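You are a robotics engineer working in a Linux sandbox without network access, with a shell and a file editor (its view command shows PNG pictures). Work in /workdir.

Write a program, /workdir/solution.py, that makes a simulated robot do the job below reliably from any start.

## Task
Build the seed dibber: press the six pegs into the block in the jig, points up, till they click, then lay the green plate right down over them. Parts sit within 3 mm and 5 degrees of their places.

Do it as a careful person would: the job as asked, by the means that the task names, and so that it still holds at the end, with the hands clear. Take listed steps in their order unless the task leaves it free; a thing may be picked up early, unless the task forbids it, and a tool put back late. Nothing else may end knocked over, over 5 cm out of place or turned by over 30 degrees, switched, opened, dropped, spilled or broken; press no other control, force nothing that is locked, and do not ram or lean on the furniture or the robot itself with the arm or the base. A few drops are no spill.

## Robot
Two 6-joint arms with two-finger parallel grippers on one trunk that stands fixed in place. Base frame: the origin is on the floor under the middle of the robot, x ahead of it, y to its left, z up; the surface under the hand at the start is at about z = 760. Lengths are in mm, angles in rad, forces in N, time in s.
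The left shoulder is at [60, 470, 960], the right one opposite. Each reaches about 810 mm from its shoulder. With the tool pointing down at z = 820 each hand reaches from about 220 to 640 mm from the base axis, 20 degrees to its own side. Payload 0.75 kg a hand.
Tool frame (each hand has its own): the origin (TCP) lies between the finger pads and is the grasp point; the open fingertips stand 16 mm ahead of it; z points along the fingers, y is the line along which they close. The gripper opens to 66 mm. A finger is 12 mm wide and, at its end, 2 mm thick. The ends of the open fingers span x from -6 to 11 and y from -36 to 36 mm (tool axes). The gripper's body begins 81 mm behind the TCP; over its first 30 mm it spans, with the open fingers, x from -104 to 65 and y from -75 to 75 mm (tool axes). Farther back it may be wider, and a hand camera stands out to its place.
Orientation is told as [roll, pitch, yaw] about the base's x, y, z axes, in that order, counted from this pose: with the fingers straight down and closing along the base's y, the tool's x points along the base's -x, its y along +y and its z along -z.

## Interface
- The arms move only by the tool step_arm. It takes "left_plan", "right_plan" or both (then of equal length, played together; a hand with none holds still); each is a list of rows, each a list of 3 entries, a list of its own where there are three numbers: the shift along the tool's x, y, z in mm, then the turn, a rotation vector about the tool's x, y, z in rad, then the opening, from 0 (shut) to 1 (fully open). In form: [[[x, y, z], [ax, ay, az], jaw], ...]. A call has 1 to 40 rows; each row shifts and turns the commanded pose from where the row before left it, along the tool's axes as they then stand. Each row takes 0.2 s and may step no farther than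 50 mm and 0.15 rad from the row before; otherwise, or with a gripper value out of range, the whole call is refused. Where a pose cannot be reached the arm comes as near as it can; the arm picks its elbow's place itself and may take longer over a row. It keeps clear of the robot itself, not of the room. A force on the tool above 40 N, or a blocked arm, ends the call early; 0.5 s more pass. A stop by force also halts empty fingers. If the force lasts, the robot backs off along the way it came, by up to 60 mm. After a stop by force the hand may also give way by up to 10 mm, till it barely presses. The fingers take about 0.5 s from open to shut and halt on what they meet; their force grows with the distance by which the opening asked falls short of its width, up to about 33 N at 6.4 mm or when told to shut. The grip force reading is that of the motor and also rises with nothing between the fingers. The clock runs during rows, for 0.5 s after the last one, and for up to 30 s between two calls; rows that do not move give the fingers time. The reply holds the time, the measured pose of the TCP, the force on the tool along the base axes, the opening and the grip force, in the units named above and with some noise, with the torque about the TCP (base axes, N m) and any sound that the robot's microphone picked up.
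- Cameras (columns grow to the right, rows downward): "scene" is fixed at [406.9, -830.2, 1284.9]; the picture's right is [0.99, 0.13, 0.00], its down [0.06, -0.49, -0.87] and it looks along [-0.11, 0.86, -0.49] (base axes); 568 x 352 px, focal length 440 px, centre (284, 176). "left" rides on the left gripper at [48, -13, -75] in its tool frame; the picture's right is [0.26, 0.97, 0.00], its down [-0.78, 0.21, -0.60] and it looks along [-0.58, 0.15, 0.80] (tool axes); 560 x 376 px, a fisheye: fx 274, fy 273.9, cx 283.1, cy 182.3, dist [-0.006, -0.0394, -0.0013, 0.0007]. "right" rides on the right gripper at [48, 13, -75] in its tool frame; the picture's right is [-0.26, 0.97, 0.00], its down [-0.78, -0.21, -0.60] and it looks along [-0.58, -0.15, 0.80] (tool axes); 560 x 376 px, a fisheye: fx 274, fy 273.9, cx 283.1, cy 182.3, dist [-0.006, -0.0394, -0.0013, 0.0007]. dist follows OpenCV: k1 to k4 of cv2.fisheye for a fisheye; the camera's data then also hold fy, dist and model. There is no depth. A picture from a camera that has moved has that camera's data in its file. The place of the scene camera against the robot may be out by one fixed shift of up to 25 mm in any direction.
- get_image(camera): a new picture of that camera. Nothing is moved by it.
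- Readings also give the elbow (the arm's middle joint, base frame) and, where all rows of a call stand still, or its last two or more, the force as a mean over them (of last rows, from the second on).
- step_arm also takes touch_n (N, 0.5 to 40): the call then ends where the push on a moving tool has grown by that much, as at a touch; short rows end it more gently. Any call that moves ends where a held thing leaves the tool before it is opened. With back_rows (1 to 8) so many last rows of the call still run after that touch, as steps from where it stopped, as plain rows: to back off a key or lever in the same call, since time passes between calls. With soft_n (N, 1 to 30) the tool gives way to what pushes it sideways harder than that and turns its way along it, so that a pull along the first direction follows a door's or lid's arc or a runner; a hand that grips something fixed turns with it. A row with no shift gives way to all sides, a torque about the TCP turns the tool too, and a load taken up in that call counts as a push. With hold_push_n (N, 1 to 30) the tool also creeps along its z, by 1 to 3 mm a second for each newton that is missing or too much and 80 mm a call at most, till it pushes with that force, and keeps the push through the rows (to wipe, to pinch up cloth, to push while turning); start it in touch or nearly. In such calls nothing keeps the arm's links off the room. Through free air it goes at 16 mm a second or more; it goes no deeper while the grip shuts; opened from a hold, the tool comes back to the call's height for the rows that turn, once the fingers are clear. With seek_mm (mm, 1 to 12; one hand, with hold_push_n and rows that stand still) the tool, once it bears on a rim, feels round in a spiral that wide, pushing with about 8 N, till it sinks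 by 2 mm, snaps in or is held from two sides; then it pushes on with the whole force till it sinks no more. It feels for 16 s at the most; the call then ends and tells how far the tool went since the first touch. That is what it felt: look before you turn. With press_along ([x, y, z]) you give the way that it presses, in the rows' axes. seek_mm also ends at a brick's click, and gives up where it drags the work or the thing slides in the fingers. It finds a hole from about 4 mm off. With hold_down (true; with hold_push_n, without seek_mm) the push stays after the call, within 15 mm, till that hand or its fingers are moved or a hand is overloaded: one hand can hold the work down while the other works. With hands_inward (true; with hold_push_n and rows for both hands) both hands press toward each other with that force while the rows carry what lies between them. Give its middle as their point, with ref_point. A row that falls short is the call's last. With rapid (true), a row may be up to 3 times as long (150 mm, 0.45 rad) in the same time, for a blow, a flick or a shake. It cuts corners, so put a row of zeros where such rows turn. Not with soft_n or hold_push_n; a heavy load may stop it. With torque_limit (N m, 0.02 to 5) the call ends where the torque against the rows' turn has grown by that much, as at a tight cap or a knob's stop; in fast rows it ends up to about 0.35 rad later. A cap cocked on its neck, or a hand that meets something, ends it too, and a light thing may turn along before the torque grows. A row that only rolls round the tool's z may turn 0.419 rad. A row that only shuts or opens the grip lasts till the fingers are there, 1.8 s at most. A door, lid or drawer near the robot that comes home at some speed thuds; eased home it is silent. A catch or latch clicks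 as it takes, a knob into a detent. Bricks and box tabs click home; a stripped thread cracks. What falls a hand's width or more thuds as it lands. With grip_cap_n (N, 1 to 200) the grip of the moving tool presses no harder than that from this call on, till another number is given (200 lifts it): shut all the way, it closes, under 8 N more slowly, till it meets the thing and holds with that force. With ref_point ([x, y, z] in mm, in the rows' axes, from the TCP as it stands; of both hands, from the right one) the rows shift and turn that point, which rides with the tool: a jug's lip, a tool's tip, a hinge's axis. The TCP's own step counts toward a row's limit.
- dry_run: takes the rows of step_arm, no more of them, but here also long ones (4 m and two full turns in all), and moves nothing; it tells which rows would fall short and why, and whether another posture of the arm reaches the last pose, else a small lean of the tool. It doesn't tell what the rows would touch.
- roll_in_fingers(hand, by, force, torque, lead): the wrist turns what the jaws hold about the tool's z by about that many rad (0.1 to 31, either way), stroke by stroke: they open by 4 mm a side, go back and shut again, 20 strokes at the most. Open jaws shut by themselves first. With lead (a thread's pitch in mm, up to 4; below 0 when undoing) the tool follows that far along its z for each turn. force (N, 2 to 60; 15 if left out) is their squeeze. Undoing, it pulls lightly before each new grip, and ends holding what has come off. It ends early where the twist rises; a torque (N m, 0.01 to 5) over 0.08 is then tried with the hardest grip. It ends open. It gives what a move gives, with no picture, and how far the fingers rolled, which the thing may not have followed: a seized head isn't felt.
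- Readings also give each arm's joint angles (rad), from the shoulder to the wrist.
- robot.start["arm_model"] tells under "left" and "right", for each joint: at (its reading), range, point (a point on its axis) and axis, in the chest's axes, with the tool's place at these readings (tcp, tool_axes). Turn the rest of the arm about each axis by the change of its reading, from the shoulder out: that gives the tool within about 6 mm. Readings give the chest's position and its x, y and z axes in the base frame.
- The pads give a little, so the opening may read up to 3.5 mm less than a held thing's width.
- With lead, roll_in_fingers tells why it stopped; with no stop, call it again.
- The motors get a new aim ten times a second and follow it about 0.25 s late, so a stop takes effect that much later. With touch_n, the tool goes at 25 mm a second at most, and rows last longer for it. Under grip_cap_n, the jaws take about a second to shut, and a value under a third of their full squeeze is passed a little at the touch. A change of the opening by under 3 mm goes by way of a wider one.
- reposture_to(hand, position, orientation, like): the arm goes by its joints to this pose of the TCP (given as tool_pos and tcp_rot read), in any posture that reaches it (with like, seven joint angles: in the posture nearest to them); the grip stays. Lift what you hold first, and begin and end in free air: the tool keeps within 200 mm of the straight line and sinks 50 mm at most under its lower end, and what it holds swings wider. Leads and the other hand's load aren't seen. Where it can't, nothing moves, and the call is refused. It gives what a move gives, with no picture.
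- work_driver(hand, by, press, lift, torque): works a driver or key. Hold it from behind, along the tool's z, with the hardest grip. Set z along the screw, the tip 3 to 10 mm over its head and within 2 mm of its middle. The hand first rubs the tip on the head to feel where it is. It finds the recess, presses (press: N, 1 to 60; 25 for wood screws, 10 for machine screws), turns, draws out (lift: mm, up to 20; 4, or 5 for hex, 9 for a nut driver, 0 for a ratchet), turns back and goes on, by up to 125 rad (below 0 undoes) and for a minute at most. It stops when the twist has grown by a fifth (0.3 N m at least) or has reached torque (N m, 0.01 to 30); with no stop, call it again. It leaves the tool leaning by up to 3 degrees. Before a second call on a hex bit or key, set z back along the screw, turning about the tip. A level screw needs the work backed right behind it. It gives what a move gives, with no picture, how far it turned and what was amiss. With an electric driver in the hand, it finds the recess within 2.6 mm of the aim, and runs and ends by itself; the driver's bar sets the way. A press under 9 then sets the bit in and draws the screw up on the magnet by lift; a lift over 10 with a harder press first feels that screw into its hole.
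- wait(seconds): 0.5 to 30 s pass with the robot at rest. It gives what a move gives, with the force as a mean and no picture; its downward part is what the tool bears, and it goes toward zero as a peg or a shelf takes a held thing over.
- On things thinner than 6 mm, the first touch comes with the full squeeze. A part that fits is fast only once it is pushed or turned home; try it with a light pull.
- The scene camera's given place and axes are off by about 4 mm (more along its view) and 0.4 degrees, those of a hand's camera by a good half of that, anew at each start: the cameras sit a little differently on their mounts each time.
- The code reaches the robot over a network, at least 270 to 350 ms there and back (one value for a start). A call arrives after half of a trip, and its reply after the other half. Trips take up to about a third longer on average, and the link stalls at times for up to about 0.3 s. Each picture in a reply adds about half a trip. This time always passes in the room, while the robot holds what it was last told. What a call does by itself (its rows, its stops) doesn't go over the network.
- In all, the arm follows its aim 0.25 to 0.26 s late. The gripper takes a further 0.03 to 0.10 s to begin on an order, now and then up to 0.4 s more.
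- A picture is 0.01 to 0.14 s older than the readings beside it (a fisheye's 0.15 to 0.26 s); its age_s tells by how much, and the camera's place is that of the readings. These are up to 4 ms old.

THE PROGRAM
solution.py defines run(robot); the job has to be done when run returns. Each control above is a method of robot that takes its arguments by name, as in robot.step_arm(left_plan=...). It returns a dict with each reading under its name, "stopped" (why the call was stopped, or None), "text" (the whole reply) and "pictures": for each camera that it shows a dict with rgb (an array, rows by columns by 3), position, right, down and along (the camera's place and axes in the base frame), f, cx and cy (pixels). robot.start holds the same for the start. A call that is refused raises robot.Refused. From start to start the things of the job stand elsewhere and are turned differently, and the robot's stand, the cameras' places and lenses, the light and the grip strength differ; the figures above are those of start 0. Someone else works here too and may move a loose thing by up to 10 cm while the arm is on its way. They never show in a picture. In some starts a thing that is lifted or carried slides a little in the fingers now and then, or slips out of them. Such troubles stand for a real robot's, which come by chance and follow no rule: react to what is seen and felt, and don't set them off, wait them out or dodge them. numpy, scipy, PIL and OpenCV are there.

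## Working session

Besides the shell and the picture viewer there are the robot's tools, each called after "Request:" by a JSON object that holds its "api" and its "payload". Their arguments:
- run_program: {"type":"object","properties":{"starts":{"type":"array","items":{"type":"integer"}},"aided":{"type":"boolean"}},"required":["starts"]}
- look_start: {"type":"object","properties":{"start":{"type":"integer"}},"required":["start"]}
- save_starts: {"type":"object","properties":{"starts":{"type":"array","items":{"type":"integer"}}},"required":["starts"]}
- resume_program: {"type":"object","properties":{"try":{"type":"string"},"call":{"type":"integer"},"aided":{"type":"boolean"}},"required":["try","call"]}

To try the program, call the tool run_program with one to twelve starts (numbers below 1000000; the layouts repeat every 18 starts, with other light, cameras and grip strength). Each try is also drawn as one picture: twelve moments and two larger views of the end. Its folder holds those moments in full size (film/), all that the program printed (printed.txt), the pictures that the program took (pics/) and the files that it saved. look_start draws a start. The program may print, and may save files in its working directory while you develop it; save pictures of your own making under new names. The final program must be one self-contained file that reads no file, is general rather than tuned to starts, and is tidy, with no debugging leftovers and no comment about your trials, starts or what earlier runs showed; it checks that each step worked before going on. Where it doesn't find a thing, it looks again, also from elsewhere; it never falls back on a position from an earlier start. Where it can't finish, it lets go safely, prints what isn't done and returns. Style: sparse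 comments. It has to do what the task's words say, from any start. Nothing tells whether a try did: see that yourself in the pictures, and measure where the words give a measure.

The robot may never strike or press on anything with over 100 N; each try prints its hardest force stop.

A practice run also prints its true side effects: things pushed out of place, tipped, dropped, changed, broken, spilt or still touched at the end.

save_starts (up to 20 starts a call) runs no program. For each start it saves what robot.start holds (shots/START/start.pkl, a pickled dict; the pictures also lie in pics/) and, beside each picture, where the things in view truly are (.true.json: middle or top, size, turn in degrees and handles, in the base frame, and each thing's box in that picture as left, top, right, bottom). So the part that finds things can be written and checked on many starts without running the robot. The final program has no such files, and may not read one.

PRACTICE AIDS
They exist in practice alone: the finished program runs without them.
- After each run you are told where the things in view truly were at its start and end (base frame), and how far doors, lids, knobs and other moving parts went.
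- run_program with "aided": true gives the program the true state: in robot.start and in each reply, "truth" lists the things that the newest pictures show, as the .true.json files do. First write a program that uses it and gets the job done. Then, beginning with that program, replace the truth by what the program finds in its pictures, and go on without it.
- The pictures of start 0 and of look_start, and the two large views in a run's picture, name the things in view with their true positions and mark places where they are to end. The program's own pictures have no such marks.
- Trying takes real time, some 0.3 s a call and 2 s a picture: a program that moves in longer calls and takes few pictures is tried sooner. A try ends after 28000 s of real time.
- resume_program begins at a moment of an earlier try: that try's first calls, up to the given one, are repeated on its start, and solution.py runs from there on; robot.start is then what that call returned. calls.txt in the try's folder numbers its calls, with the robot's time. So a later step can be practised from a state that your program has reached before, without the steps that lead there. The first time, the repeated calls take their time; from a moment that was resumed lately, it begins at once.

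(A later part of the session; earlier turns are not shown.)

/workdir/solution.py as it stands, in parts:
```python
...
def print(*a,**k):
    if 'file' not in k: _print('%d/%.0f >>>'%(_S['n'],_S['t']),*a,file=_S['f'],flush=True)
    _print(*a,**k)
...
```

Request:
{"api": "run_program", "payload": {"starts": [79,80,81,82,83,84,85,86,87,88,89,90]}}

```text
start 79: the program ran to its end; ended at 367 s after 167 calls; force stops 0; side effects: none; picture: runs/032_start79/film.png
truly, at the start (base frame, mm): depth plate middle [403.0, -349.0, 783.0], turned -89.0 degrees; dibber peg middle [331.0, 146.0, 786.0], turned 93.0 degrees; dibber peg middle [380.0, 111.0, 800.0], turned -90.0 degrees; dibber peg middle [422.0, 111.0, 800.0], turned -90.0 degrees; dibber peg middle [278.0, 34.0, 786.0], turned 8.0 degrees; dibber peg middle [402.0, 25.0, 786.0], turned -62.0 degrees; dibber peg middle [474.0, 49.0, 786.0], turned 80.0 degrees; peg rack middle [380.0, 90.0, 773.0], turned -90.0 degrees; plate rest middle [403.0, -349.0, 769.0], turned -89.0 degrees; dibber block middle [415.0, -100.0, 778.0], turned -90.0 degrees; rubber stamp middle [550.0, -150.0, 799.0], turned -90.0 degrees; mount board card middle [565.0, 140.0, 761.0], turned -87.0 degrees; ink pad lid middle [555.0, 17.0, 762.0], turned to 180.0 degrees (shut 0.0, open 180.0); blunt pencil middle [580.0, -278.0, 763.0], turned -86.0 degrees; blunt pencil middle [610.0, -278.0, 763.0], turned -93.0 degrees; ink pad middle [555.0, -57.0, 766.0], turned 0.0 degrees
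truly, at the end (base frame, mm): depth plate middle [414.0, -101.0, 795.0], turned -90.0 degrees; dibber peg middle [396.0, -61.0, 804.0], turned 127.0 degrees; dibber peg middle [433.0, -101.0, 804.0], turned -73.0 degrees; dibber peg middle [432.0, -61.0, 805.0], turned -92.0 degrees; dibber peg middle [432.0, -141.0, 804.0], turned -9.0 degrees; dibber peg middle [396.0, -142.0, 805.0], turned -78.0 degrees; dibber peg middle [396.0, -101.0, 804.0], turned 83.0 degrees; plate rest middle [403.0, -350.0, 769.0], turned -89.0 degrees; sharpener crank middle [600.0, -499.0, 818.0], turned to 0.0 degrees (shut 0.0, open 360.0); shavings tray middle [600.0, -420.0, 790.0], turned -90.0 degrees; scribbled paper sheet middle [619.0, 416.0, 760.0], its own corners [[539.0, 516.0, 760.0], [551.0, 307.0, 760.0], [699.0, 315.0, 760.0], [687.0, 525.0, 760.0]], 100% lying open; blunt pencil middle [580.0, -278.0, 763.0], turned -86.0 degrees; blunt pencil middle [610.0, -278.0, 763.0], turned -93.0 degrees
truly, parts that move: ink pad lid turns from 0 (shut) to 180 (open) degrees: 180 at the start, 180 to 180 on the way, 180 at the end; front left nail slides from 0 (shut) to 20 (open) mm: 0 at the start, 0 to 0 on the way, 0 at the end; front right nail slides from 0 (shut) to 20 (open) mm: 0 at the start, 0 to 0 on the way, 0 at the end; sharpener crank turns from 0 (shut) to 360 (open) degrees: 0 at the start, 0 to 0 on the way, 0 at the end; kitchen scale tare button slides from 0 (shut) to 2 (open) mm: -0 at the start, -0 to -0 on the way, -0 at the end
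The dibber is built.

start 80: the program ran to its end; ended at 350 s after 161 calls; force stops 0; side effects: none; picture: runs/032_start80/film.png
truly, at the start (base frame, mm): depth plate middle [381.0, -350.0, 783.0], turned -80.0 degrees; dibber peg middle [291.0, 100.0, 786.0], turned -164.0 degrees; dibber peg middle [413.0, 151.0, 800.0], turned -105.0 degrees; dibber peg middle [453.0, 140.0, 800.0], turned -105.0 degrees; dibber peg middle [259.0, 19.0, 786.0], turned 176.0 degrees; dibber peg middle [405.0, 79.0, 786.0], turned -169.0 degrees; dibber peg middle [441.0, -1.0, 786.0], turned 97.0 degrees; peg rack middle [407.0, 131.0, 773.0], turned -105.0 degrees; dibber block middle [415.0, -100.0, 778.0], turned -90.0 degrees; ink pad lid middle [555.0, 17.0, 762.0], turned to 180.0 degrees (shut 0.0, open 180.0); mount board card middle [565.0, 140.0, 761.0], turned -87.0 degrees; ink pad middle [555.0, -57.0, 766.0], turned 0.0 degrees; rubber stamp middle [550.0, -150.0, 799.0], turned -90.0 degrees; plate rest middle [381.0, -350.0, 769.0], turned -80.0 degrees; front bottom slat middle [680.0, -60.0, 813.0], turned -90.0 degrees
truly, at the end (base frame, mm): depth plate middle [414.0, -100.0, 795.0], turned -90.0 degrees; dibber peg middle [396.0, -100.0, 804.0], turned 149.0 degrees; dibber peg middle [396.0, -60.0, 804.0], turned -152.0 degrees; dibber peg middle [432.0, -60.0, 805.0], turned -151.0 degrees; dibber peg middle [433.0, -100.0, 804.0], turned 128.0 degrees; dibber peg middle [396.0, -140.0, 804.0], turned 118.0 degrees; dibber peg middle [432.0, -140.0, 804.0], turned 99.0 degrees; plate rest middle [381.0, -350.0, 769.0], turned -80.0 degrees; sharpener crank middle [600.0, -499.0, 818.0], turned to 0.0 degrees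 (shut 0.0, open 360.0); shavings tray middle [600.0, -420.0, 790.0], turned -90.0 degrees; scribbled paper sheet middle [619.0, 416.0, 760.0], its own corners [[539.0, 516.0, 760.0], [551.0, 307.0, 760.0], [699.0, 315.0, 760.0], [687.0, 525.0, 760.0]], 100% lying open; blunt pencil middle [580.0, -278.0, 763.0], turned -86.0 degrees; blunt pencil middle [610.0, -278.0, 763.0], turned -93.0 degrees; peg rack middle [407.0, 131.0, 773.0], turned -106.0 degrees
truly, parts that move: ink pad lid turns from 0 (shut) to 180 (open) degrees: 180 at the start, 180 to 180 on the way, 180 at the end; sharpener crank turns from 0 (shut) to 360 (open) degrees: 0 at the start, 0 to 0 on the way, 0 at the end; front left nail slides from 0 (shut) to 20 (open) mm: 0 at the start, 0 to 0 on the way, 0 at the end; front right nail slides from 0 (shut) to 20 (open) mm: 0 at the start, 0 to 0 on the way, 0 at the end
The dibber is built.

start 81: the program ran to its end; ended at 391 s after 180 calls; force stops 0; side effects: none; picture: runs/032_start81/film.png
truly, at the start (base frame, mm): depth plate middle [451.0, -284.0, 783.0], turned -91.0 degrees; dibber peg middle [295.0, 191.0, 786.0], turned -114.0 degrees; dibber peg middle [358.0, 199.0, 786.0], turned 93.0 degrees; dibber peg middle [455.0, 215.0, 786.0], turned 42.0 degrees; dibber peg middle [324.0, 58.0, 786.0], turned -166.0 degrees; dibber peg middle [365.0, 88.0, 786.0], turned -73.0 degrees; dibber peg middle [438.0, 76.0, 786.0], turned -77.0 degrees; peg rack middle [380.0, 140.0, 773.0], turned -90.0 degrees; dibber block middle [415.0, -50.0, 778.0], turned -90.0 degrees; ink pad lid middle [555.0, 67.0, 762.0], turned to 180.0 degrees (shut 0.0, open 180.0); mount board card middle [565.0,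 190.0, 761.0], turned -87.0 degrees; ink pad middle [555.0, -7.0, 766.0], turned 0.0 degrees; rubber stamp middle [550.0, -100.0, 799.0], turned -90.0 degrees; plate rest middle [451.0, -284.0, 769.0], turned -91.0 degrees; front left nail middle [680.0, 111.0, 829.0], slid to 0.0 (shut 0.0, open 20.0); blunt pencil middle [580.0, -228.0, 763.0], turned -86.0 degrees
truly, at the end (base frame, mm): depth plate middle [415.0, -49.0, 795.0], turned -90.0 degrees; dibber peg middle [397.0, -10.0, 804.0], turned -115.0 degrees; dibber peg middle [433.0, -9.0, 805.0], turned 124.0 degrees; dibber peg middle [397.0, -49.0, 805.0], turned -3.0 degrees; dibber peg middle [434.0, -89.0, 804.0], turned 177.0 degrees; dibber peg middle [398.0, -90.0, 804.0], turned -135.0 degrees; dibber peg middle [433.0, -49.0, 804.0], turned -74.0 degrees; sharpener crank middle [600.0, -449.0, 818.0], turned to 0.0 degrees (shut 0.0, open 360.0); plate rest middle [451.0, -284.0, 769.0], turned -91.0 degrees; shavings tray middle [600.0, -370.0, 790.0], turned -90.0 degrees; peg rack middle [380.0, 140.0, 773.0], turned -90.0 degrees; blunt pencil middle [580.0, -228.0, 763.0], turned -86.0 degrees
truly, parts that move: ink pad lid turns from 0 (shut) to 180 (open) degrees: 180 at the start, 180 to 180 on the way, 180 at the end; front left nail slides from 0 (shut) to 20 (open) mm: 0 at the start, 0 to 0 on the way, 0 at the end; front right nail slides from 0 (shut) to 20 (open) mm: 0 at the start, 0 to 0 on the way, 0 at the end; back left nail slides from 0 (shut) to 20 (open) mm: 0 at the start, 0 to 0 on the way, 0 at the end; kitchen scale tare button slides from 0 (shut) to 2 (open) mm: -0 at the start, -0 to -0 on the way, -0 at the end; sharpener crank turns from 0 (shut) to 360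 (open) degrees: 0 at the start, 0 to 0 on the way, 0 at the end
The dibber is built.

start 82: the program ran to its end; ended at 424 s after 189 calls; force stops 0; side effects: none; picture: runs/032_start82/film.png
truly, at the start (base frame, mm): depth plate middle [306.0, -295.0, 783.0], turned -112.0 degrees; dibber peg middle [333.0, 155.0, 786.0], turned 88.0 degrees; dibber peg middle [365.0, 153.0, 786.0], turned 115.0 degrees; dibber peg middle [460.0, 134.0, 786.0], turned 89.0 degrees; dibber peg middle [291.0, 74.0, 786.0], turned -11.0 degrees; dibber peg middle [369.0, 19.0, 786.0], turned 138.0 degrees; dibber peg middle [471.0, 19.0, 786.0], turned -67.0 degrees; dibber block middle [415.0, -100.0, 778.0], turned -90.0 degrees; plate rest middle [306.0, -295.0, 769.0], turned -112.0 degrees; rubber stamp middle [550.0, -150.0, 799.0], turned -90.0 degrees; peg rack middle [380.0, 90.0, 773.0], turned -90.0 degrees; blunt pencil middle [580.0, -278.0, 763.0], turned -86.0 degrees; ink pad middle [555.0, -57.0, 766.0], turned 0.0 degrees; blunt pencil middle [610.0, -278.0, 763.0], turned -93.0 degrees; ink pad lid middle [555.0, 17.0, 762.0], turned to 180.0 degrees (shut 0.0, open 180.0); front bottom slat middle [680.0, -60.0, 813.0], turned -90.0 degrees
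truly, at the end (base frame, mm): depth plate middle [416.0, -100.0, 795.0], turned -90.0 degrees; dibber peg middle [397.0, -59.0, 804.0], turned 41.0 degrees; dibber peg middle [397.0, -99.0, 805.0], turned -165.0 degrees; dibber peg middle [434.0, -59.0, 804.0], turned 29.0 degrees; dibber peg middle [397.0, -140.0, 805.0], turned -38.0 degrees; dibber peg middle [433.0, -140.0, 805.0], turned 124.0 degrees; dibber peg middle [433.0, -100.0, 805.0], turned -52.0 degrees; plate rest middle [306.0, -295.0, 769.0], turned -112.0 degrees; sharpener crank middle [600.0, -499.0, 818.0], turned to 0.0 degrees (shut 0.0, open 360.0); shavings tray middle [600.0, -420.0, 790.0], turned -90.0 degrees; blunt pencil middle [580.0, -278.0, 763.0], turned -86.0 degrees; blunt pencil middle [610.0, -278.0, 763.0], turned -93.0 degrees
truly, parts that move: ink pad lid turns from 0 (shut) to 180 (open) degrees: 180 at the start, 180 to 180 on the way, 180 at the end; sharpener crank turns from 0 (shut) to 360 (open) degrees: 0 at the start, 0 to 0 on the way, 0 at the end; front left nail slides from 0 (shut) to 20 (open) mm: 0 at the start, 0 to 0 on the way, 0 at the end; front right nail slides from 0 (shut) to 20 (open) mm: 0 at the start, 0 to 0 on the way, 0 at the end
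The dibber is built.

start 83: the program ran to its end; ended at 327 s after 155 calls; force stops 0; side effects: none; picture: runs/032_start83/film.png
truly, at the start (base frame, mm): depth plate middle [313.0, -223.0, 783.0], turned -103.0 degrees; dibber peg middle [243.0, 92.0, 786.0], turned 72.0 degrees; dibber peg middle [376.0, 120.0, 800.0], turned -79.0 degrees; dibber peg middle [418.0, 128.0, 800.0], turned -79.0 degrees; dibber peg middle [331.0, 14.0, 786.0], turned -96.0 degrees; dibber peg middle [358.0, -24.0, 786.0], turned 30.0 degrees; dibber peg middle [414.0, 17.0, 786.0], turned 84.0 degrees; peg rack middle [380.0, 99.0, 773.0], turned -79.0 degrees; plate rest middle [313.0, -223.0, 769.0], turned -103.0 degrees; dibber block middle [415.0, -100.0, 778.0], turned -90.0 degrees; rubber stamp middle [550.0, -150.0, 799.0], turned -90.0 degrees; ink pad middle [555.0, -57.0, 766.0], turned 0.0 degrees; ink pad lid middle [555.0, 17.0, 762.0], turned to 180.0 degrees (shut 0.0, open 180.0); mount board card middle [565.0, 140.0, 761.0], turned -87.0 degrees; blunt pencil middle [580.0, -278.0, 763.0], turned -86.0 degrees
truly, at the end (base frame, mm): depth plate middle [416.0, -100.0, 795.0], turned -90.0 degrees; dibber peg middle [397.0, -140.0, 804.0], turned 31.0 degrees; dibber peg middle [397.0, -59.0, 805.0], turned -68.0 degrees; dibber peg middle [433.0, -59.0, 805.0], turned -67.0 degrees; dibber peg middle [434.0, -100.0, 804.0], turned -111.0 degrees; dibber peg middle [433.0, -140.0, 805.0], turned 59.0 degrees; dibber peg middle [397.0, -100.0, 804.0], turned 69.0 degrees; sharpener crank middle [600.0, -499.0, 818.0], turned to 0.0 degrees (shut 0.0, open 360.0); shavings tray middle [600.0, -420.0, 790.0], turned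 -90.0 degrees; plate rest middle [313.0, -223.0, 769.0], turned -103.0 degrees; scribbled paper sheet middle [619.0, 416.0, 760.0], its own corners [[539.0, 516.0, 760.0], [551.0, 307.0, 760.0], [699.0, 315.0, 760.0], [687.0, 525.0, 760.0]], 100% lying open; blunt pencil middle [580.0, -278.0, 763.0], turned -86.0 degrees; blunt pencil middle [610.0, -278.0, 763.0], turned -93.0 degrees
truly, parts that move: ink pad lid turns from 0 (shut) to 180 (open) degrees: 180 at the start, 180 to 180 on the way, 180 at the end; front left nail slides from 0 (shut) to 20 (open) mm: 0 at the start, 0 to 0 on the way, 0 at the end; front right nail slides from 0 (shut) to 20 (open) mm: 0 at the start, 0 to 0 on the way, 0 at the end; sharpener crank turns from 0 (shut) to 360 (open) degrees: 0 at the start, 0 to 0 on the way, 0 at the end
The dibber is built.

start 84: the program ran to its end; ended at 389 s after 177 calls; force stops 0; side effects: none; picture: runs/032_start84/film.png
truly, at the start (base frame, mm): depth plate middle [480.0, -272.0, 783.0], turned -101.0 degrees; dibber peg middle [306.0, 145.0, 786.0], turned -16.0 degrees; dibber peg middle [397.0, 135.0, 800.0], turned -92.0 degrees; dibber peg middle [439.0, 133.0, 800.0], turned -92.0 degrees; dibber peg middle [279.0, 83.0, 786.0], turned 134.0 degrees; dibber peg middle [360.0, -3.0, 786.0], turned 21.0 degrees; dibber peg middle [446.0, 25.0, 786.0], turned 159.0 degrees; peg rack middle [396.0, 114.0, 773.0], turned -92.0 degrees; dibber block middle [415.0, -100.0, 778.0], turned -90.0 degrees; plate rest middle [480.0, -272.0, 769.0], turned -101.0 degrees; ink pad lid middle [555.0, 17.0, 762.0], turned to 180.0 degrees (shut 0.0, open 180.0); rubber stamp middle [550.0, -150.0, 799.0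], turned -90.0 degrees; mount board card middle [565.0, 140.0, 761.0], turned -87.0 degrees; ink pad middle [555.0, -57.0, 766.0], turned 0.0 degrees; blunt pencil middle [580.0, -278.0, 763.0], turned -86.0 degrees; blunt pencil middle [610.0, -278.0, 763.0], turned -93.0 degrees
truly, at the end (base frame, mm): depth plate middle [415.0, -99.0, 795.0], turned -90.0 degrees; dibber peg middle [397.0, -99.0, 804.0], turned 88.0 degrees; dibber peg middle [433.0, -59.0, 805.0], turned -157.0 degrees; dibber peg middle [397.0, -59.0, 804.0], turned -111.0 degrees; dibber peg middle [398.0, -140.0, 804.0], turned 101.0 degrees; dibber peg middle [434.0, -99.0, 804.0], turned 7.0 degrees; dibber peg middle [434.0, -139.0, 804.0], turned 145.0 degrees; sharpener crank middle [600.0, -499.0, 818.0], turned to 0.0 degrees (shut 0.0, open 360.0); shavings tray middle [600.0, -420.0, 790.0], turned -90.0 degrees; plate rest middle [480.0, -272.0, 769.0], turned -101.0 degrees; scribbled paper sheet middle [619.0, 416.0, 760.0], its own corners [[539.0, 516.0, 760.0], [551.0, 307.0, 760.0], [699.0, 315.0, 760.0], [687.0, 525.0, 760.0]], 100% lying open; blunt pencil middle [580.0, -278.0, 763.0], turned -86.0 degrees; blunt pencil middle [610.0, -278.0, 763.0], turned -93.0 degrees
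truly, parts that move: ink pad lid turns from 0 (shut) to 180 (open) degrees: 180 at the start, 180 to 180 on the way, 180 at the end; front left nail slides from 0 (shut) to 20 (open) mm: 0 at the start, 0 to 0 on the way, 0 at the end; front right nail slides from 0 (shut) to 20 (open) mm: 0 at the start, 0 to 0 on the way, 0 at the end; sharpener crank turns from 0 (shut) to 360 (open) degrees: 0 at the start, 0 to 0 on the way, 0 at the end; back left nail slides from 0 (shut) to 20 (open) mm: 0 at the start, 0 to 0 on the way, 0 at the end; kitchen scale tare button slides from 0 (shut) to 2 (open) mm: -0 at the start, -0 to -0 on the way, -0 at the end
The dibber is built.

start 85: the program ran to its end; ended at 382 s after 178 calls; force stops 0; side effects: none; picture: runs/032_start85/film.png
truly, at the start (base frame, mm): depth plate middle [351.0, -366.0, 783.0], turned -110.0 degrees; dibber peg middle [355.0, 59.0, 786.0], turned 45.0 degrees; dibber peg middle [430.0, 11.0, 800.0], turned -90.0 degrees; dibber peg middle [460.0, 56.0, 786.0], turned 138.0 degrees; dibber peg middle [304.0, -38.0, 786.0], turned 52.0 degrees; dibber peg middle [405.0, -91.0, 786.0], turned 172.0 degrees; dibber peg middle [506.0, -12.0, 786.0], turned 41.0 degrees; plate rest middle [351.0, -366.0, 769.0], turned -110.0 degrees; dibber block middle [465.0, -200.0, 778.0], turned -90.0 degrees; peg rack middle [430.0, -10.0, 773.0], turned -90.0 degrees; rubber stamp middle [600.0, -250.0, 799.0], turned -90.0 degrees; blunt pencil middle [630.0, -378.0, 763.0], turned -86.0 degrees; ink pad middle [605.0, -157.0, 766.0], turned 0.0 degrees; blunt pencil middle [660.0, -378.0, 763.0], turned -93.0 degrees; shavings tray middle [650.0, -520.0, 790.0], turned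 -90.0 degrees; ink pad lid middle [605.0, -83.0, 762.0], turned to 180.0 degrees (shut 0.0, open 180.0)
truly, at the end (base frame, mm): depth plate middle [465.0, -201.0, 795.0], turned -90.0 degrees; dibber peg middle [448.0, -241.0, 804.0], turned 16.0 degrees; dibber peg middle [483.0, -200.0, 804.0], turned -134.0 degrees; dibber peg middle [447.0, -161.0, 804.0], turned 78.0 degrees; dibber peg middle [484.0, -240.0, 805.0], turned 19.0 degrees; dibber peg middle [483.0, -160.0, 804.0], turned 156.0 degrees; dibber peg middle [448.0, -201.0, 804.0], turned -84.0 degrees; plate rest middle [351.0, -366.0, 769.0], turned -110.0 degrees; sharpener crank middle [650.0, -599.0, 818.0], turned to 0.0 degrees (shut 0.0, open 360.0); shavings tray middle [650.0, -520.0, 790.0], turned -90.0 degrees; dibber block middle [466.0, -200.0, 778.0], turned -90.0 degrees; blunt pencil middle [630.0, -378.0, 763.0], turned -86.0 degrees; blunt pencil middle [660.0, -378.0, 763.0], turned -93.0 degrees; rubber stamp middle [600.0, -250.0, 799.0], turned -90.0 degrees
truly, parts that move: ink pad lid turns from 0 (shut) to 180 (open) degrees: 180 at the start, 180 to 180 on the way, 180 at the end; sharpener crank turns from 0 (shut) to 360 (open) degrees: 0 at the start, 0 to 0 on the way, 0 at the end; front right nail slides from 0 (shut) to 20 (open) mm: 0 at the start, 0 to 0 on the way, 0 at the end; front left nail slides from 0 (shut) to 20 (open) mm: 0 at the start, 0 to 0 on the way, 0 at the end; paper drawer slides from 0 (shut) to 330 (open) mm: 0 at the start, 0 to 0 on the way, 0 at the end
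The dibber is built.

start 86: the program ran to its end; ended at 359 s after 158 calls; force stops 0; side effects: none; picture: runs/032_start86/film.png
truly, at the start (base frame, mm): depth plate middle [299.0, -279.0, 783.0], turned -93.0 degrees; dibber peg middle [294.0, 4.0, 786.0], turned 173.0 degrees; dibber peg middle [334.0, 71.0, 786.0], turned -36.0 degrees; dibber peg middle [385.0, 105.0, 767.0], turned -167.0 degrees; dibber peg middle [326.0, -7.0, 800.0], turned -79.0 degrees; dibber peg middle [355.0, -58.0, 786.0], turned -28.0 degrees; dibber peg middle [451.0, -19.0, 786.0], turned -84.0 degrees; peg rack middle [363.0, 21.0, 773.0], turned -79.0 degrees; blunt pencil middle [580.0, -328.0, 763.0], turned -86.0 degrees; shavings tray middle [600.0, -470.0, 790.0], turned -90.0 degrees; blunt pencil middle [610.0, -328.0, 763.0], turned -93.0 degrees; rubber stamp middle [550.0, -200.0, 799.0], turned -90.0 degrees; plate rest middle [299.0, -279.0, 769.0], turned -93.0 degrees; dibber block middle [415.0, -150.0, 778.0], turned -90.0 degrees; mount board card middle [565.0, 90.0, 761.0], turned -87.0 degrees; ink pad lid middle [555.0, -33.0, 762.0], turned to 180.0 degrees (shut 0.0, open 180.0)
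truly, at the end (base frame, mm): depth plate middle [416.0, -150.0, 795.0], turned -90.0 degrees; dibber peg middle [398.0, -149.0, 804.0], turned -141.0 degrees; dibber peg middle [434.0, -150.0, 804.0], turned 80.0 degrees; dibber peg middle [434.0, -109.0, 804.0], turned -12.0 degrees; dibber peg middle [434.0, -190.0, 805.0], turned -75.0 degrees; dibber peg middle [398.0, -189.0, 804.0], turned -39.0 degrees; dibber peg middle [398.0, -110.0, 805.0], turned -57.0 degrees; plate rest middle [299.0, -278.0, 769.0], turned -93.0 degrees; sharpener crank middle [600.0, -549.0, 818.0], turned to 0.0 degrees (shut 0.0, open 360.0); shavings tray middle [600.0, -470.0, 790.0], turned -90.0 degrees; blunt pencil middle [580.0, -328.0, 763.0], turned -86.0 degrees; blunt pencil middle [610.0, -328.0, 763.0], turned -93.0 degrees; dibber block middle [416.0, -149.0, 778.0], turned -90.0 degrees; rubber stamp middle [550.0, -200.0, 799.0], turned -90.0 degrees
truly, parts that move: ink pad lid turns from 0 (shut) to 180 (open) degrees: 180 at the start, 180 to 180 on the way, 180 at the end; front left nail slides from 0 (shut) to 20 (open) mm: 0 at the start, 0 to 0 on the way, 0 at the end; front right nail slides from 0 (shut) to 20 (open) mm: 0 at the start, 0 to 0 on the way, 0 at the end; sharpener crank turns from 0 (shut) to 360 (open) degrees: 0 at the start, 0 to 0 on the way, 0 at the end
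The dibber is built.

start 87: the program ran to its end; ended at 380 s after 175 calls; force stops 0; side effects: none; picture: runs/032_start87/film.png
truly, at the start (base frame, mm): depth plate middle [459.0, -306.0, 783.0], turned -78.0 degrees; dibber peg middle [305.0, 142.0, 786.0], turned 157.0 degrees; dibber peg middle [425.0, 163.0, 786.0], turned -35.0 degrees; dibber peg middle [461.0, 199.0, 786.0], turned -61.0 degrees; dibber peg middle [296.0, 90.0, 786.0], turned 180.0 degrees; dibber peg middle [348.0, 124.0, 786.0], turned 167.0 degrees; dibber peg middle [507.0, 30.0, 800.0], turned -95.0 degrees; dibber block middle [465.0, -100.0, 778.0], turned -90.0 degrees; peg rack middle [467.0, 54.0, 773.0], turned -95.0 degrees; plate rest middle [459.0, -306.0, 769.0], turned -78.0 degrees; rubber stamp middle [600.0, -150.0, 799.0], turned -90.0 degrees; ink pad middle [605.0, -57.0, 766.0], turned 0.0 degrees; mount board card middle [615.0, 140.0, 761.0], turned -87.0 degrees; blunt pencil middle [630.0, -278.0, 763.0], turned -86.0 degrees; ink pad lid middle [605.0, 17.0, 762.0], turned to 180.0 degrees (shut 0.0, open 180.0); blunt pencil middle [660.0, -278.0, 763.0], turned -93.0 degrees
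truly, at the end (base frame, mm): depth plate middle [466.0, -99.0, 795.0], turned -90.0 degrees; dibber peg middle [483.0, -139.0, 805.0], turned 79.0 degrees; dibber peg middle [484.0, -59.0, 805.0], turned -152.0 degrees; dibber peg middle [448.0, -59.0, 804.0], turned -138.0 degrees; dibber peg middle [447.0, -139.0, 805.0], turned 153.0 degrees; dibber peg middle [484.0, -99.0, 804.0], turned 120.0 degrees; dibber peg middle [447.0, -99.0, 804.0], turned -144.0 degrees; plate rest middle [459.0, -306.0, 769.0], turned -78.0 degrees; sharpener crank middle [650.0, -499.0, 818.0], turned to 0.0 degrees (shut 0.0, open 360.0); shavings tray middle [650.0, -420.0, 790.0], turned -90.0 degrees; blunt pencil middle [630.0, -278.0, 763.0], turned -86.0 degrees
truly, parts that move: ink pad lid turns from 0 (shut) to 180 (open) degrees: 180 at the start, 180 to 180 on the way, 180 at the end; front left nail slides from 0 (shut) to 20 (open) mm: 0 at the start, 0 to 0 on the way, 0 at the end; front right nail slides from 0 (shut) to 20 (open) mm: 0 at the start, 0 to 0 on the way, 0 at the end; paper drawer slides from 0 (shut) to 330 (open) mm: 0 at the start, 0 to 0 on the way, 0 at the end; sharpener crank turns from 0 (shut) to 360 (open) degrees: 0 at the start, 0 to 0 on the way, 0 at the end; kitchen scale tare button slides from 0 (shut) to 2 (open) mm: -0 at the start, -0 to -0 on the way, -0 at the end
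The dibber is built.

start 88: the program ran to its end; ended at 373 s after 161 calls; force stops 0; side effects: none; picture: runs/032_start88/film.png
truly, at the start (base frame, mm): depth plate middle [377.0, -321.0, 783.0], turned -124.0 degrees; dibber peg middle [252.0, 142.0, 786.0], turned -169.0 degrees; dibber peg middle [393.0, 155.0, 786.0], turned -63.0 degrees; dibber peg middle [418.0, 208.0, 786.0], turned 146.0 degrees; dibber peg middle [286.0, 102.0, 786.0], turned 148.0 degrees; dibber peg middle [398.0, 45.0, 800.0], turned -94.0 degrees; dibber peg middle [440.0, 42.0, 800.0], turned -94.0 degrees; peg rack middle [399.0, 66.0, 773.0], turned -94.0 degrees; mount board card middle [565.0, 140.0, 761.0], turned -87.0 degrees; ink pad lid middle [555.0, 17.0, 762.0], turned to 180.0 degrees (shut 0.0, open 180.0); dibber block middle [415.0, -100.0, 778.0], turned -90.0 degrees; plate rest middle [377.0, -321.0, 769.0], turned -124.0 degrees; ink pad middle [555.0, -57.0, 766.0], turned 0.0 degrees; rubber stamp middle [550.0, -150.0, 799.0], turned -90.0 degrees; scribbled paper sheet middle [619.0, 416.0, 760.0], its own corners [[539.0, 516.0, 760.0], [551.0, 307.0, 760.0], [699.0, 315.0, 760.0], [687.0, 525.0, 760.0]], 100% lying open; front bottom slat middle [680.0, -60.0, 813.0], turned -90.0 degrees
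truly, at the end (base frame, mm): depth plate middle [415.0, -99.0, 795.0], turned -89.0 degrees; dibber peg middle [397.0, -99.0, 804.0], turned -64.0 degrees; dibber peg middle [432.0, -59.0, 804.0], turned -19.0 degrees; dibber peg middle [396.0, -59.0, 805.0], turned 158.0 degrees; dibber peg middle [397.0, -140.0, 804.0], turned 103.0 degrees; dibber peg middle [433.0, -99.0, 804.0], turned -108.0 degrees; dibber peg middle [433.0, -139.0, 804.0], turned -129.0 degrees; plate rest middle [378.0, -321.0, 769.0], turned -124.0 degrees; sharpener crank middle [600.0, -499.0, 818.0], turned to 0.0 degrees (shut 0.0, open 360.0); shavings tray middle [600.0, -420.0, 790.0], turned -90.0 degrees; blunt pencil middle [580.0, -278.0, 763.0], turned -86.0 degrees; blunt pencil middle [610.0, -278.0, 763.0], turned -93.0 degrees
truly, parts that move: ink pad lid turns from 0 (shut) to 180 (open) degrees: 180 at the start, 180 to 180 on the way, 180 at the end; sharpener crank turns from 0 (shut) to 360 (open) degrees: 0 at the start, 0 to 0 on the way, 0 at the end; front left nail slides from 0 (shut) to 20 (open) mm: 0 at the start, 0 to 0 on the way, 0 at the end; front right nail slides from 0 (shut) to 20 (open) mm: 0 at the start, 0 to 0 on the way, 0 at the end; back left nail slides from 0 (shut) to 20 (open) mm: 0 at the start, 0 to 0 on the way, 0 at the end; kitchen scale tare button slides from 0 (shut) to 2 (open) mm: -0 at the start, -0 to -0 on the way, -0 at the end
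The dibber is built.

start 89: the program ran to its end; ended at 544 s after 249 calls; force stops 0; side effects: none; picture: runs/032_start89/film.png
truly, at the start (base frame, mm): depth plate middle [296.0, -283.0, 783.0], turned -103.0 degrees; dibber peg middle [334.0, 204.0, 786.0], turned -174.0 degrees; dibber peg middle [395.0, 160.0, 786.0], turned -48.0 degrees; dibber peg middle [434.0, 196.0, 786.0], turned -145.0 degrees; dibber peg middle [278.0, 90.0, 786.0], turned 62.0 degrees; dibber peg middle [406.0, 42.0, 800.0], turned -82.0 degrees; dibber peg middle [448.0, 48.0, 800.0], turned -82.0 degrees; peg rack middle [403.0, 63.0, 773.0], turned -82.0 degrees; plate rest middle [296.0, -283.0, 769.0], turned -103.0 degrees; rubber stamp middle [550.0, -150.0, 799.0], turned -90.0 degrees; dibber block middle [415.0, -100.0, 778.0], turned -90.0 degrees; blunt pencil middle [580.0, -278.0, 763.0], turned -86.0 degrees; blunt pencil middle [610.0, -278.0, 763.0], turned -93.0 degrees; shavings tray middle [600.0, -420.0, 790.0], turned -90.0 degrees; ink pad middle [555.0, -57.0, 766.0], turned 0.0 degrees; mount board card middle [565.0, 140.0, 761.0], turned -87.0 degrees
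truly, at the end (base frame, mm): depth plate middle [414.0, -101.0, 795.0], turned -90.0 degrees; dibber peg middle [396.0, -101.0, 804.0], turned 65.0 degrees; dibber peg middle [432.0, -61.0, 804.0], turned -114.0 degrees; dibber peg middle [396.0, -60.0, 804.0], turned 173.0 degrees; dibber peg middle [396.0, -141.0, 804.0], turned 34.0 degrees; dibber peg middle [432.0, -101.0, 804.0], turned -100.0 degrees; dibber peg middle [432.0, -141.0, 804.0], turned -69.0 degrees; sharpener crank middle [600.0, -499.0, 818.0], turned to 0.0 degrees (shut 0.0, open 360.0); plate rest middle [296.0, -283.0, 769.0], turned -103.0 degrees; shavings tray middle [600.0, -420.0, 790.0], turned -90.0 degrees; scribbled paper sheet middle [619.0, 416.0, 760.0], its own corners [[539.0, 516.0, 760.0], [551.0, 307.0, 760.0], [699.0, 315.0, 760.0], [687.0, 525.0, 760.0]], 100% lying open; blunt pencil middle [580.0, -278.0, 763.0], turned -86.0 degrees; blunt pencil middle [610.0, -278.0, 763.0], turned -93.0 degrees
truly, parts that move: ink pad lid turns from 0 (shut) to 180 (open) degrees: 180 at the start, 180 to 180 on the way, 180 at the end; front left nail slides from 0 (shut) to 20 (open) mm: 0 at the start, 0 to 0 on the way, 0 at the end; front right nail slides from 0 (shut) to 20 (open) mm: 0 at the start, 0 to 0 on the way, 0 at the end; sharpener crank turns from 0 (shut) to 360 (open) degrees: 0 at the start, 0 to 0 on the way, 0 at the end
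The dibber is built.

start 90: the program ran to its end; ended at 370 s after 159 calls; force stops 0; side effects: none; picture: runs/032_start90/film.png
truly, at the start (base frame, mm): depth plate middle [488.0, -303.0, 783.0], turned -94.0 degrees; dibber peg middle [339.0, 142.0, 786.0], turned 18.0 degrees; dibber peg middle [469.0, 207.0, 800.0], turned -87.0 degrees; dibber peg middle [511.0, 210.0, 800.0], turned -87.0 degrees; dibber peg middle [299.0, 43.0, 786.0], turned -116.0 degrees; dibber peg middle [382.0, 69.0, 786.0], turned -67.0 degrees; dibber peg middle [494.0, 41.0, 786.0], turned 75.0 degrees; peg rack middle [470.0, 186.0, 773.0], turned -87.0 degrees; dibber block middle [465.0, -50.0, 778.0], turned -90.0 degrees; plate rest middle [488.0, -303.0, 769.0], turned -94.0 degrees; rubber stamp middle [600.0, -100.0, 799.0], turned -90.0 degrees; ink pad lid middle [605.0, 67.0, 762.0], turned to 180.0 degrees (shut 0.0, open 180.0); blunt pencil middle [630.0, -228.0, 763.0], turned -86.0 degrees; mount board card middle [615.0, 190.0, 761.0], turned -87.0 degrees; ink pad middle [605.0, -7.0, 766.0], turned 0.0 degrees; blunt pencil middle [660.0, -228.0, 763.0], turned -93.0 degrees
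truly, at the end (base frame, mm): depth plate middle [464.0, -49.0, 795.0], turned -90.0 degrees; dibber peg middle [482.0, -50.0, 805.0], turned 7.0 degrees; dibber peg middle [447.0, -10.0, 804.0], turned -117.0 degrees; dibber peg middle [446.0, -49.0, 804.0], turned -143.0 degrees; dibber peg middle [446.0, -90.0, 804.0], turned -128.0 degrees; dibber peg middle [482.0, -90.0, 804.0], turned -125.0 degrees; dibber peg middle [482.0, -9.0, 804.0], turned 90.0 degrees; plate rest middle [488.0, -303.0, 769.0], turned -94.0 degrees; sharpener crank middle [650.0, -449.0, 818.0], turned to 0.0 degrees (shut 0.0, open 360.0); shavings tray middle [650.0, -370.0, 790.0], turned -90.0 degrees; peg rack middle [470.0, 187.0, 773.0], turned -86.0 degrees; scribbled paper sheet middle [669.0, 466.0, 760.0], its own corners [[589.0, 566.0, 760.0], [601.0, 357.0, 760.0], [749.0, 365.0, 760.0], [737.0, 575.0, 760.0]], 100% lying open
truly, parts that move: ink pad lid turns from 0 (shut) to 180 (open) degrees: 180 at the start, 180 to 180 on the way, 180 at the end; front left nail slides from 0 (shut) to 20 (open) mm: 0 at the start, 0 to 0 on the way, 0 at the end; paper drawer slides from 0 (shut) to 330 (open) mm: 0 at the start, 0 to 0 on the way, 0 at the end; back left nail slides from 0 (shut) to 20 (open) mm: 0 at the start, 0 to 0 on the way, 0 at the end; front right nail slides from 0 (shut) to 20 (open) mm: 0 at the start, 0 to 0 on the way, 0 at the end; sharpener crank turns from 0 (shut) to 360 (open) degrees: 0 at the start, 0 to 0 on the way, 0 at the end
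The dibber is built.
```

```bash
cd /workdir/dev; python3 rs.py 032 | grep -v "built\|TEST"; for d in ../runs/032_*; do echo -n "$(grep -c ' entered ' $d/log.txt)/$(grep -c 'heard: snap' $d/log.txt) "; done; echo; grep -h " said " ../runs/0{29,31,32}_*/log.txt | cut -d' ' -f2- | cut -c1-100| sort | uniq -c; grep -h "nudged" ../runs/03[12]_*/log.txt | awk '{print $3}' | sort -n | xargs; mkdir -p old6; cp geo.py calib.py pegs.py plate.py arm.py bench.py plan.py job.py old6/; python3 final.py; sed -n '/def take_plate/,$p' ../solution.py | tail -95
```

```text
== 032_start79 lay 7 167/367 found 6 plans 6 nudges 3 cone 0 appr 23
== 032_start80 lay 8 161/350 found 6 plans 6 nudges 2 cone 0 appr 22
== 032_start81 lay 9 180/391 found 6 plans 6 nudges 3 cone 0 appr 30
== 032_start82 lay 10 189/424 found 6 plans 6 nudges 3 cone 2 appr 27
== 032_start83 lay 11 155/326 found 6 plans 6 nudges 3 cone 0 appr 16
== 032_start84 lay 12 177/389 found 6 plans 6 nudges 2 cone 0 appr 23
== 032_start85 lay 13 178/382 found 6 plans 6 nudges 3 cone 0 appr 29
== 032_start86 lay 14 158/358 found 6 plans 6 nudges 1 cone 0 appr 19
== 032_start87 lay 15 175/380 found 6 plans 6 nudges 3 cone 0 appr 27
== 032_start88 lay 16 161/373 found 6 plans 6 nudges 2 cone 0 appr 22
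== 032_start89 lay 17 249/544 found 6 plans 6 nudges 4 cone 2 appr 57
== 032_start90 lay 0 159/370 found 6 plans 6 nudges 1 cone 0 appr 19
6/6 6/6 8/6 7/6 6/6 6/6 8/6 6/6 6/6 6/6 17/6 6/6 
    192 said ['heard: snap']
      1 said ['stopped in row 9 (right hand): the held thing left the tool; the commanded pose is now the me
-0.5 0.2 1.2 1.4 1.9 3.2 3.4 4.6 5.0 5.6 5.6 5.8 5.8 6.0 6.0 6.0 6.0 6.0 6.1 6.1 6.1 6.2 6.2 6.3 6.3 6.3 6.3 6.4 6.4 6.4 6.5 6.5 6.5 6.6 6.6 6.6 6.7 6.7 6.9 6.9 6.9 7.0 7.0 7.0 7.1 7.3 7.4 7.5 7.6 7.6
1655 lines
once: ['run']
attrs never read set()
        return T[2, 3] - seat[2, 3] + abs(T[2, :2]) @ PLATE.size[:2] / 2

    def press_plate(self, x):
        """Presses on the plate between the pegs with the shut fingers, and tells how far too high they stay."""
        tools = np.array([self.plate_seat @ pose(X * x, attitude(spin, 0)) @ pose(-FINGERTIP)
                          for spin in np.arange(4) * math.pi / 2])
        arm = min(self.arms, key=lambda a: a.strain(tools).min())
        goal = tools[arm.strain(tools).argmin()]
        self.travel(arm, goal, 0)
        arm.approach(raised(goal, 36), 1.5)
        for height in (24, 12, 0):
            arm.move(raised(goal, height), 2.5)
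            if arm.tool[2, 3] > goal[2, 3] + height + 8:
                break
        else:
            arm.press(goal, [6])
        return arm.tool[2, 3] - goal[2, 3]

    def step(self):
        """Does the next thing that the state of the job calls for."""
        for arm in self.arms:
            if arm.held:
                return self.put_aside(arm)
            if arm.plate is not None:
                return self.lay_plate(arm)
        if self.filled - self.clicked:
            self.press_home(min(self.filled - self.clicked))
        elif self.missing and (self.lost or not self.pegs):
            self.search_pegs(8 if self.pegs else None)
            if self.missing and not self.pegs:
                raise Setback("a peg was not found")
        elif self.pegs:
            arm, peg, grip, destination = Planner(self).next_move()
            self.pick(arm, peg, grip)
            self.put(arm, *destination)
        elif not self.laid:
            self.take_plate()
        elif self.plate_gap() > FLUSH and max(self.press_plate(x) for x in (-20, 20)) > FLUSH:
            raise Setback("the plate is not right down")
        else:
            self.done = True

    def recover(self, arm):
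        """Finds out what the hand still holds, and opens it if that is nothing."""
        if arm.jaw:
            return
        arm.grip(0)
        if arm.opening < 5:
            if arm.held:
                self.lost += [arm.tool[:3, 3], arm.source[:3, 3]]
            if arm.plate is not None:
                self.laid = norm(arm.tool[:2, 3] - self.plate_seat[:2, 3]) < 50
            arm.rise()
        if arm.opening < 5 or not len(arm.load):
            arm.grip(min(OPEN, max(AJAR, arm.opening + 12)))

    def build(self):
        for setbacks in range(MAX_SETBACKS):
            self.variety = min(0.5 * setbacks, 3)
            with reported():
                for arm in self.arms:
                    self.recover(arm)
                if not self.cal.settled:
                    self.survey()
                while not self.done:
                    self.step()
                return

    def withdraw(self, arm):
        """Puts down what the hand still holds, and takes it out of the way."""
        with reported():
            self.recover(arm)
            if arm.held:
                self.put_aside(arm)
        with reported():
            if len(arm.load):
                self.travel(arm, arm.source)
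                arm.approach(raised(arm.source, 1), 2)
        with reported():
            if len(arm.load):
                arm.let_go(AJAR if arm.held else OPEN)
            self.park(arm)

    def undone(self):
        counts = ((6 - len(self.filled), "not in the block"), (len(self.filled - self.clicked), "not clicked home"))
        notes = ["%d peg(s) %s" % count for count in counts if count[0]]
        return notes + ["the plate is not confirmed to be right down" if self.laid else "the plate is not laid"]


def run(robot):
    job = Job(robot)
    job.build()
    for arm in sorted(job.arms, key=lambda a: a in job.parked):
        job.withdraw(arm)
    print("The dibber is built." if job.done else "Not done: " + "; ".join(job.undone()))
```

```bash
cd /workdir; wc -l solution.py; python3 -c "import ast;ast.parse(open('solution.py').read());print('ok')"; grep -n "open(\|LOG\|CHECKPOINT\|truth" solution.py | head; ls runs | tail -3; md5sum solution.py
```

```text
1655 solution.py
ok
032_start88
032_start89
032_start90
ac4487dce58924157ef12088d36122ae  solution.py
```

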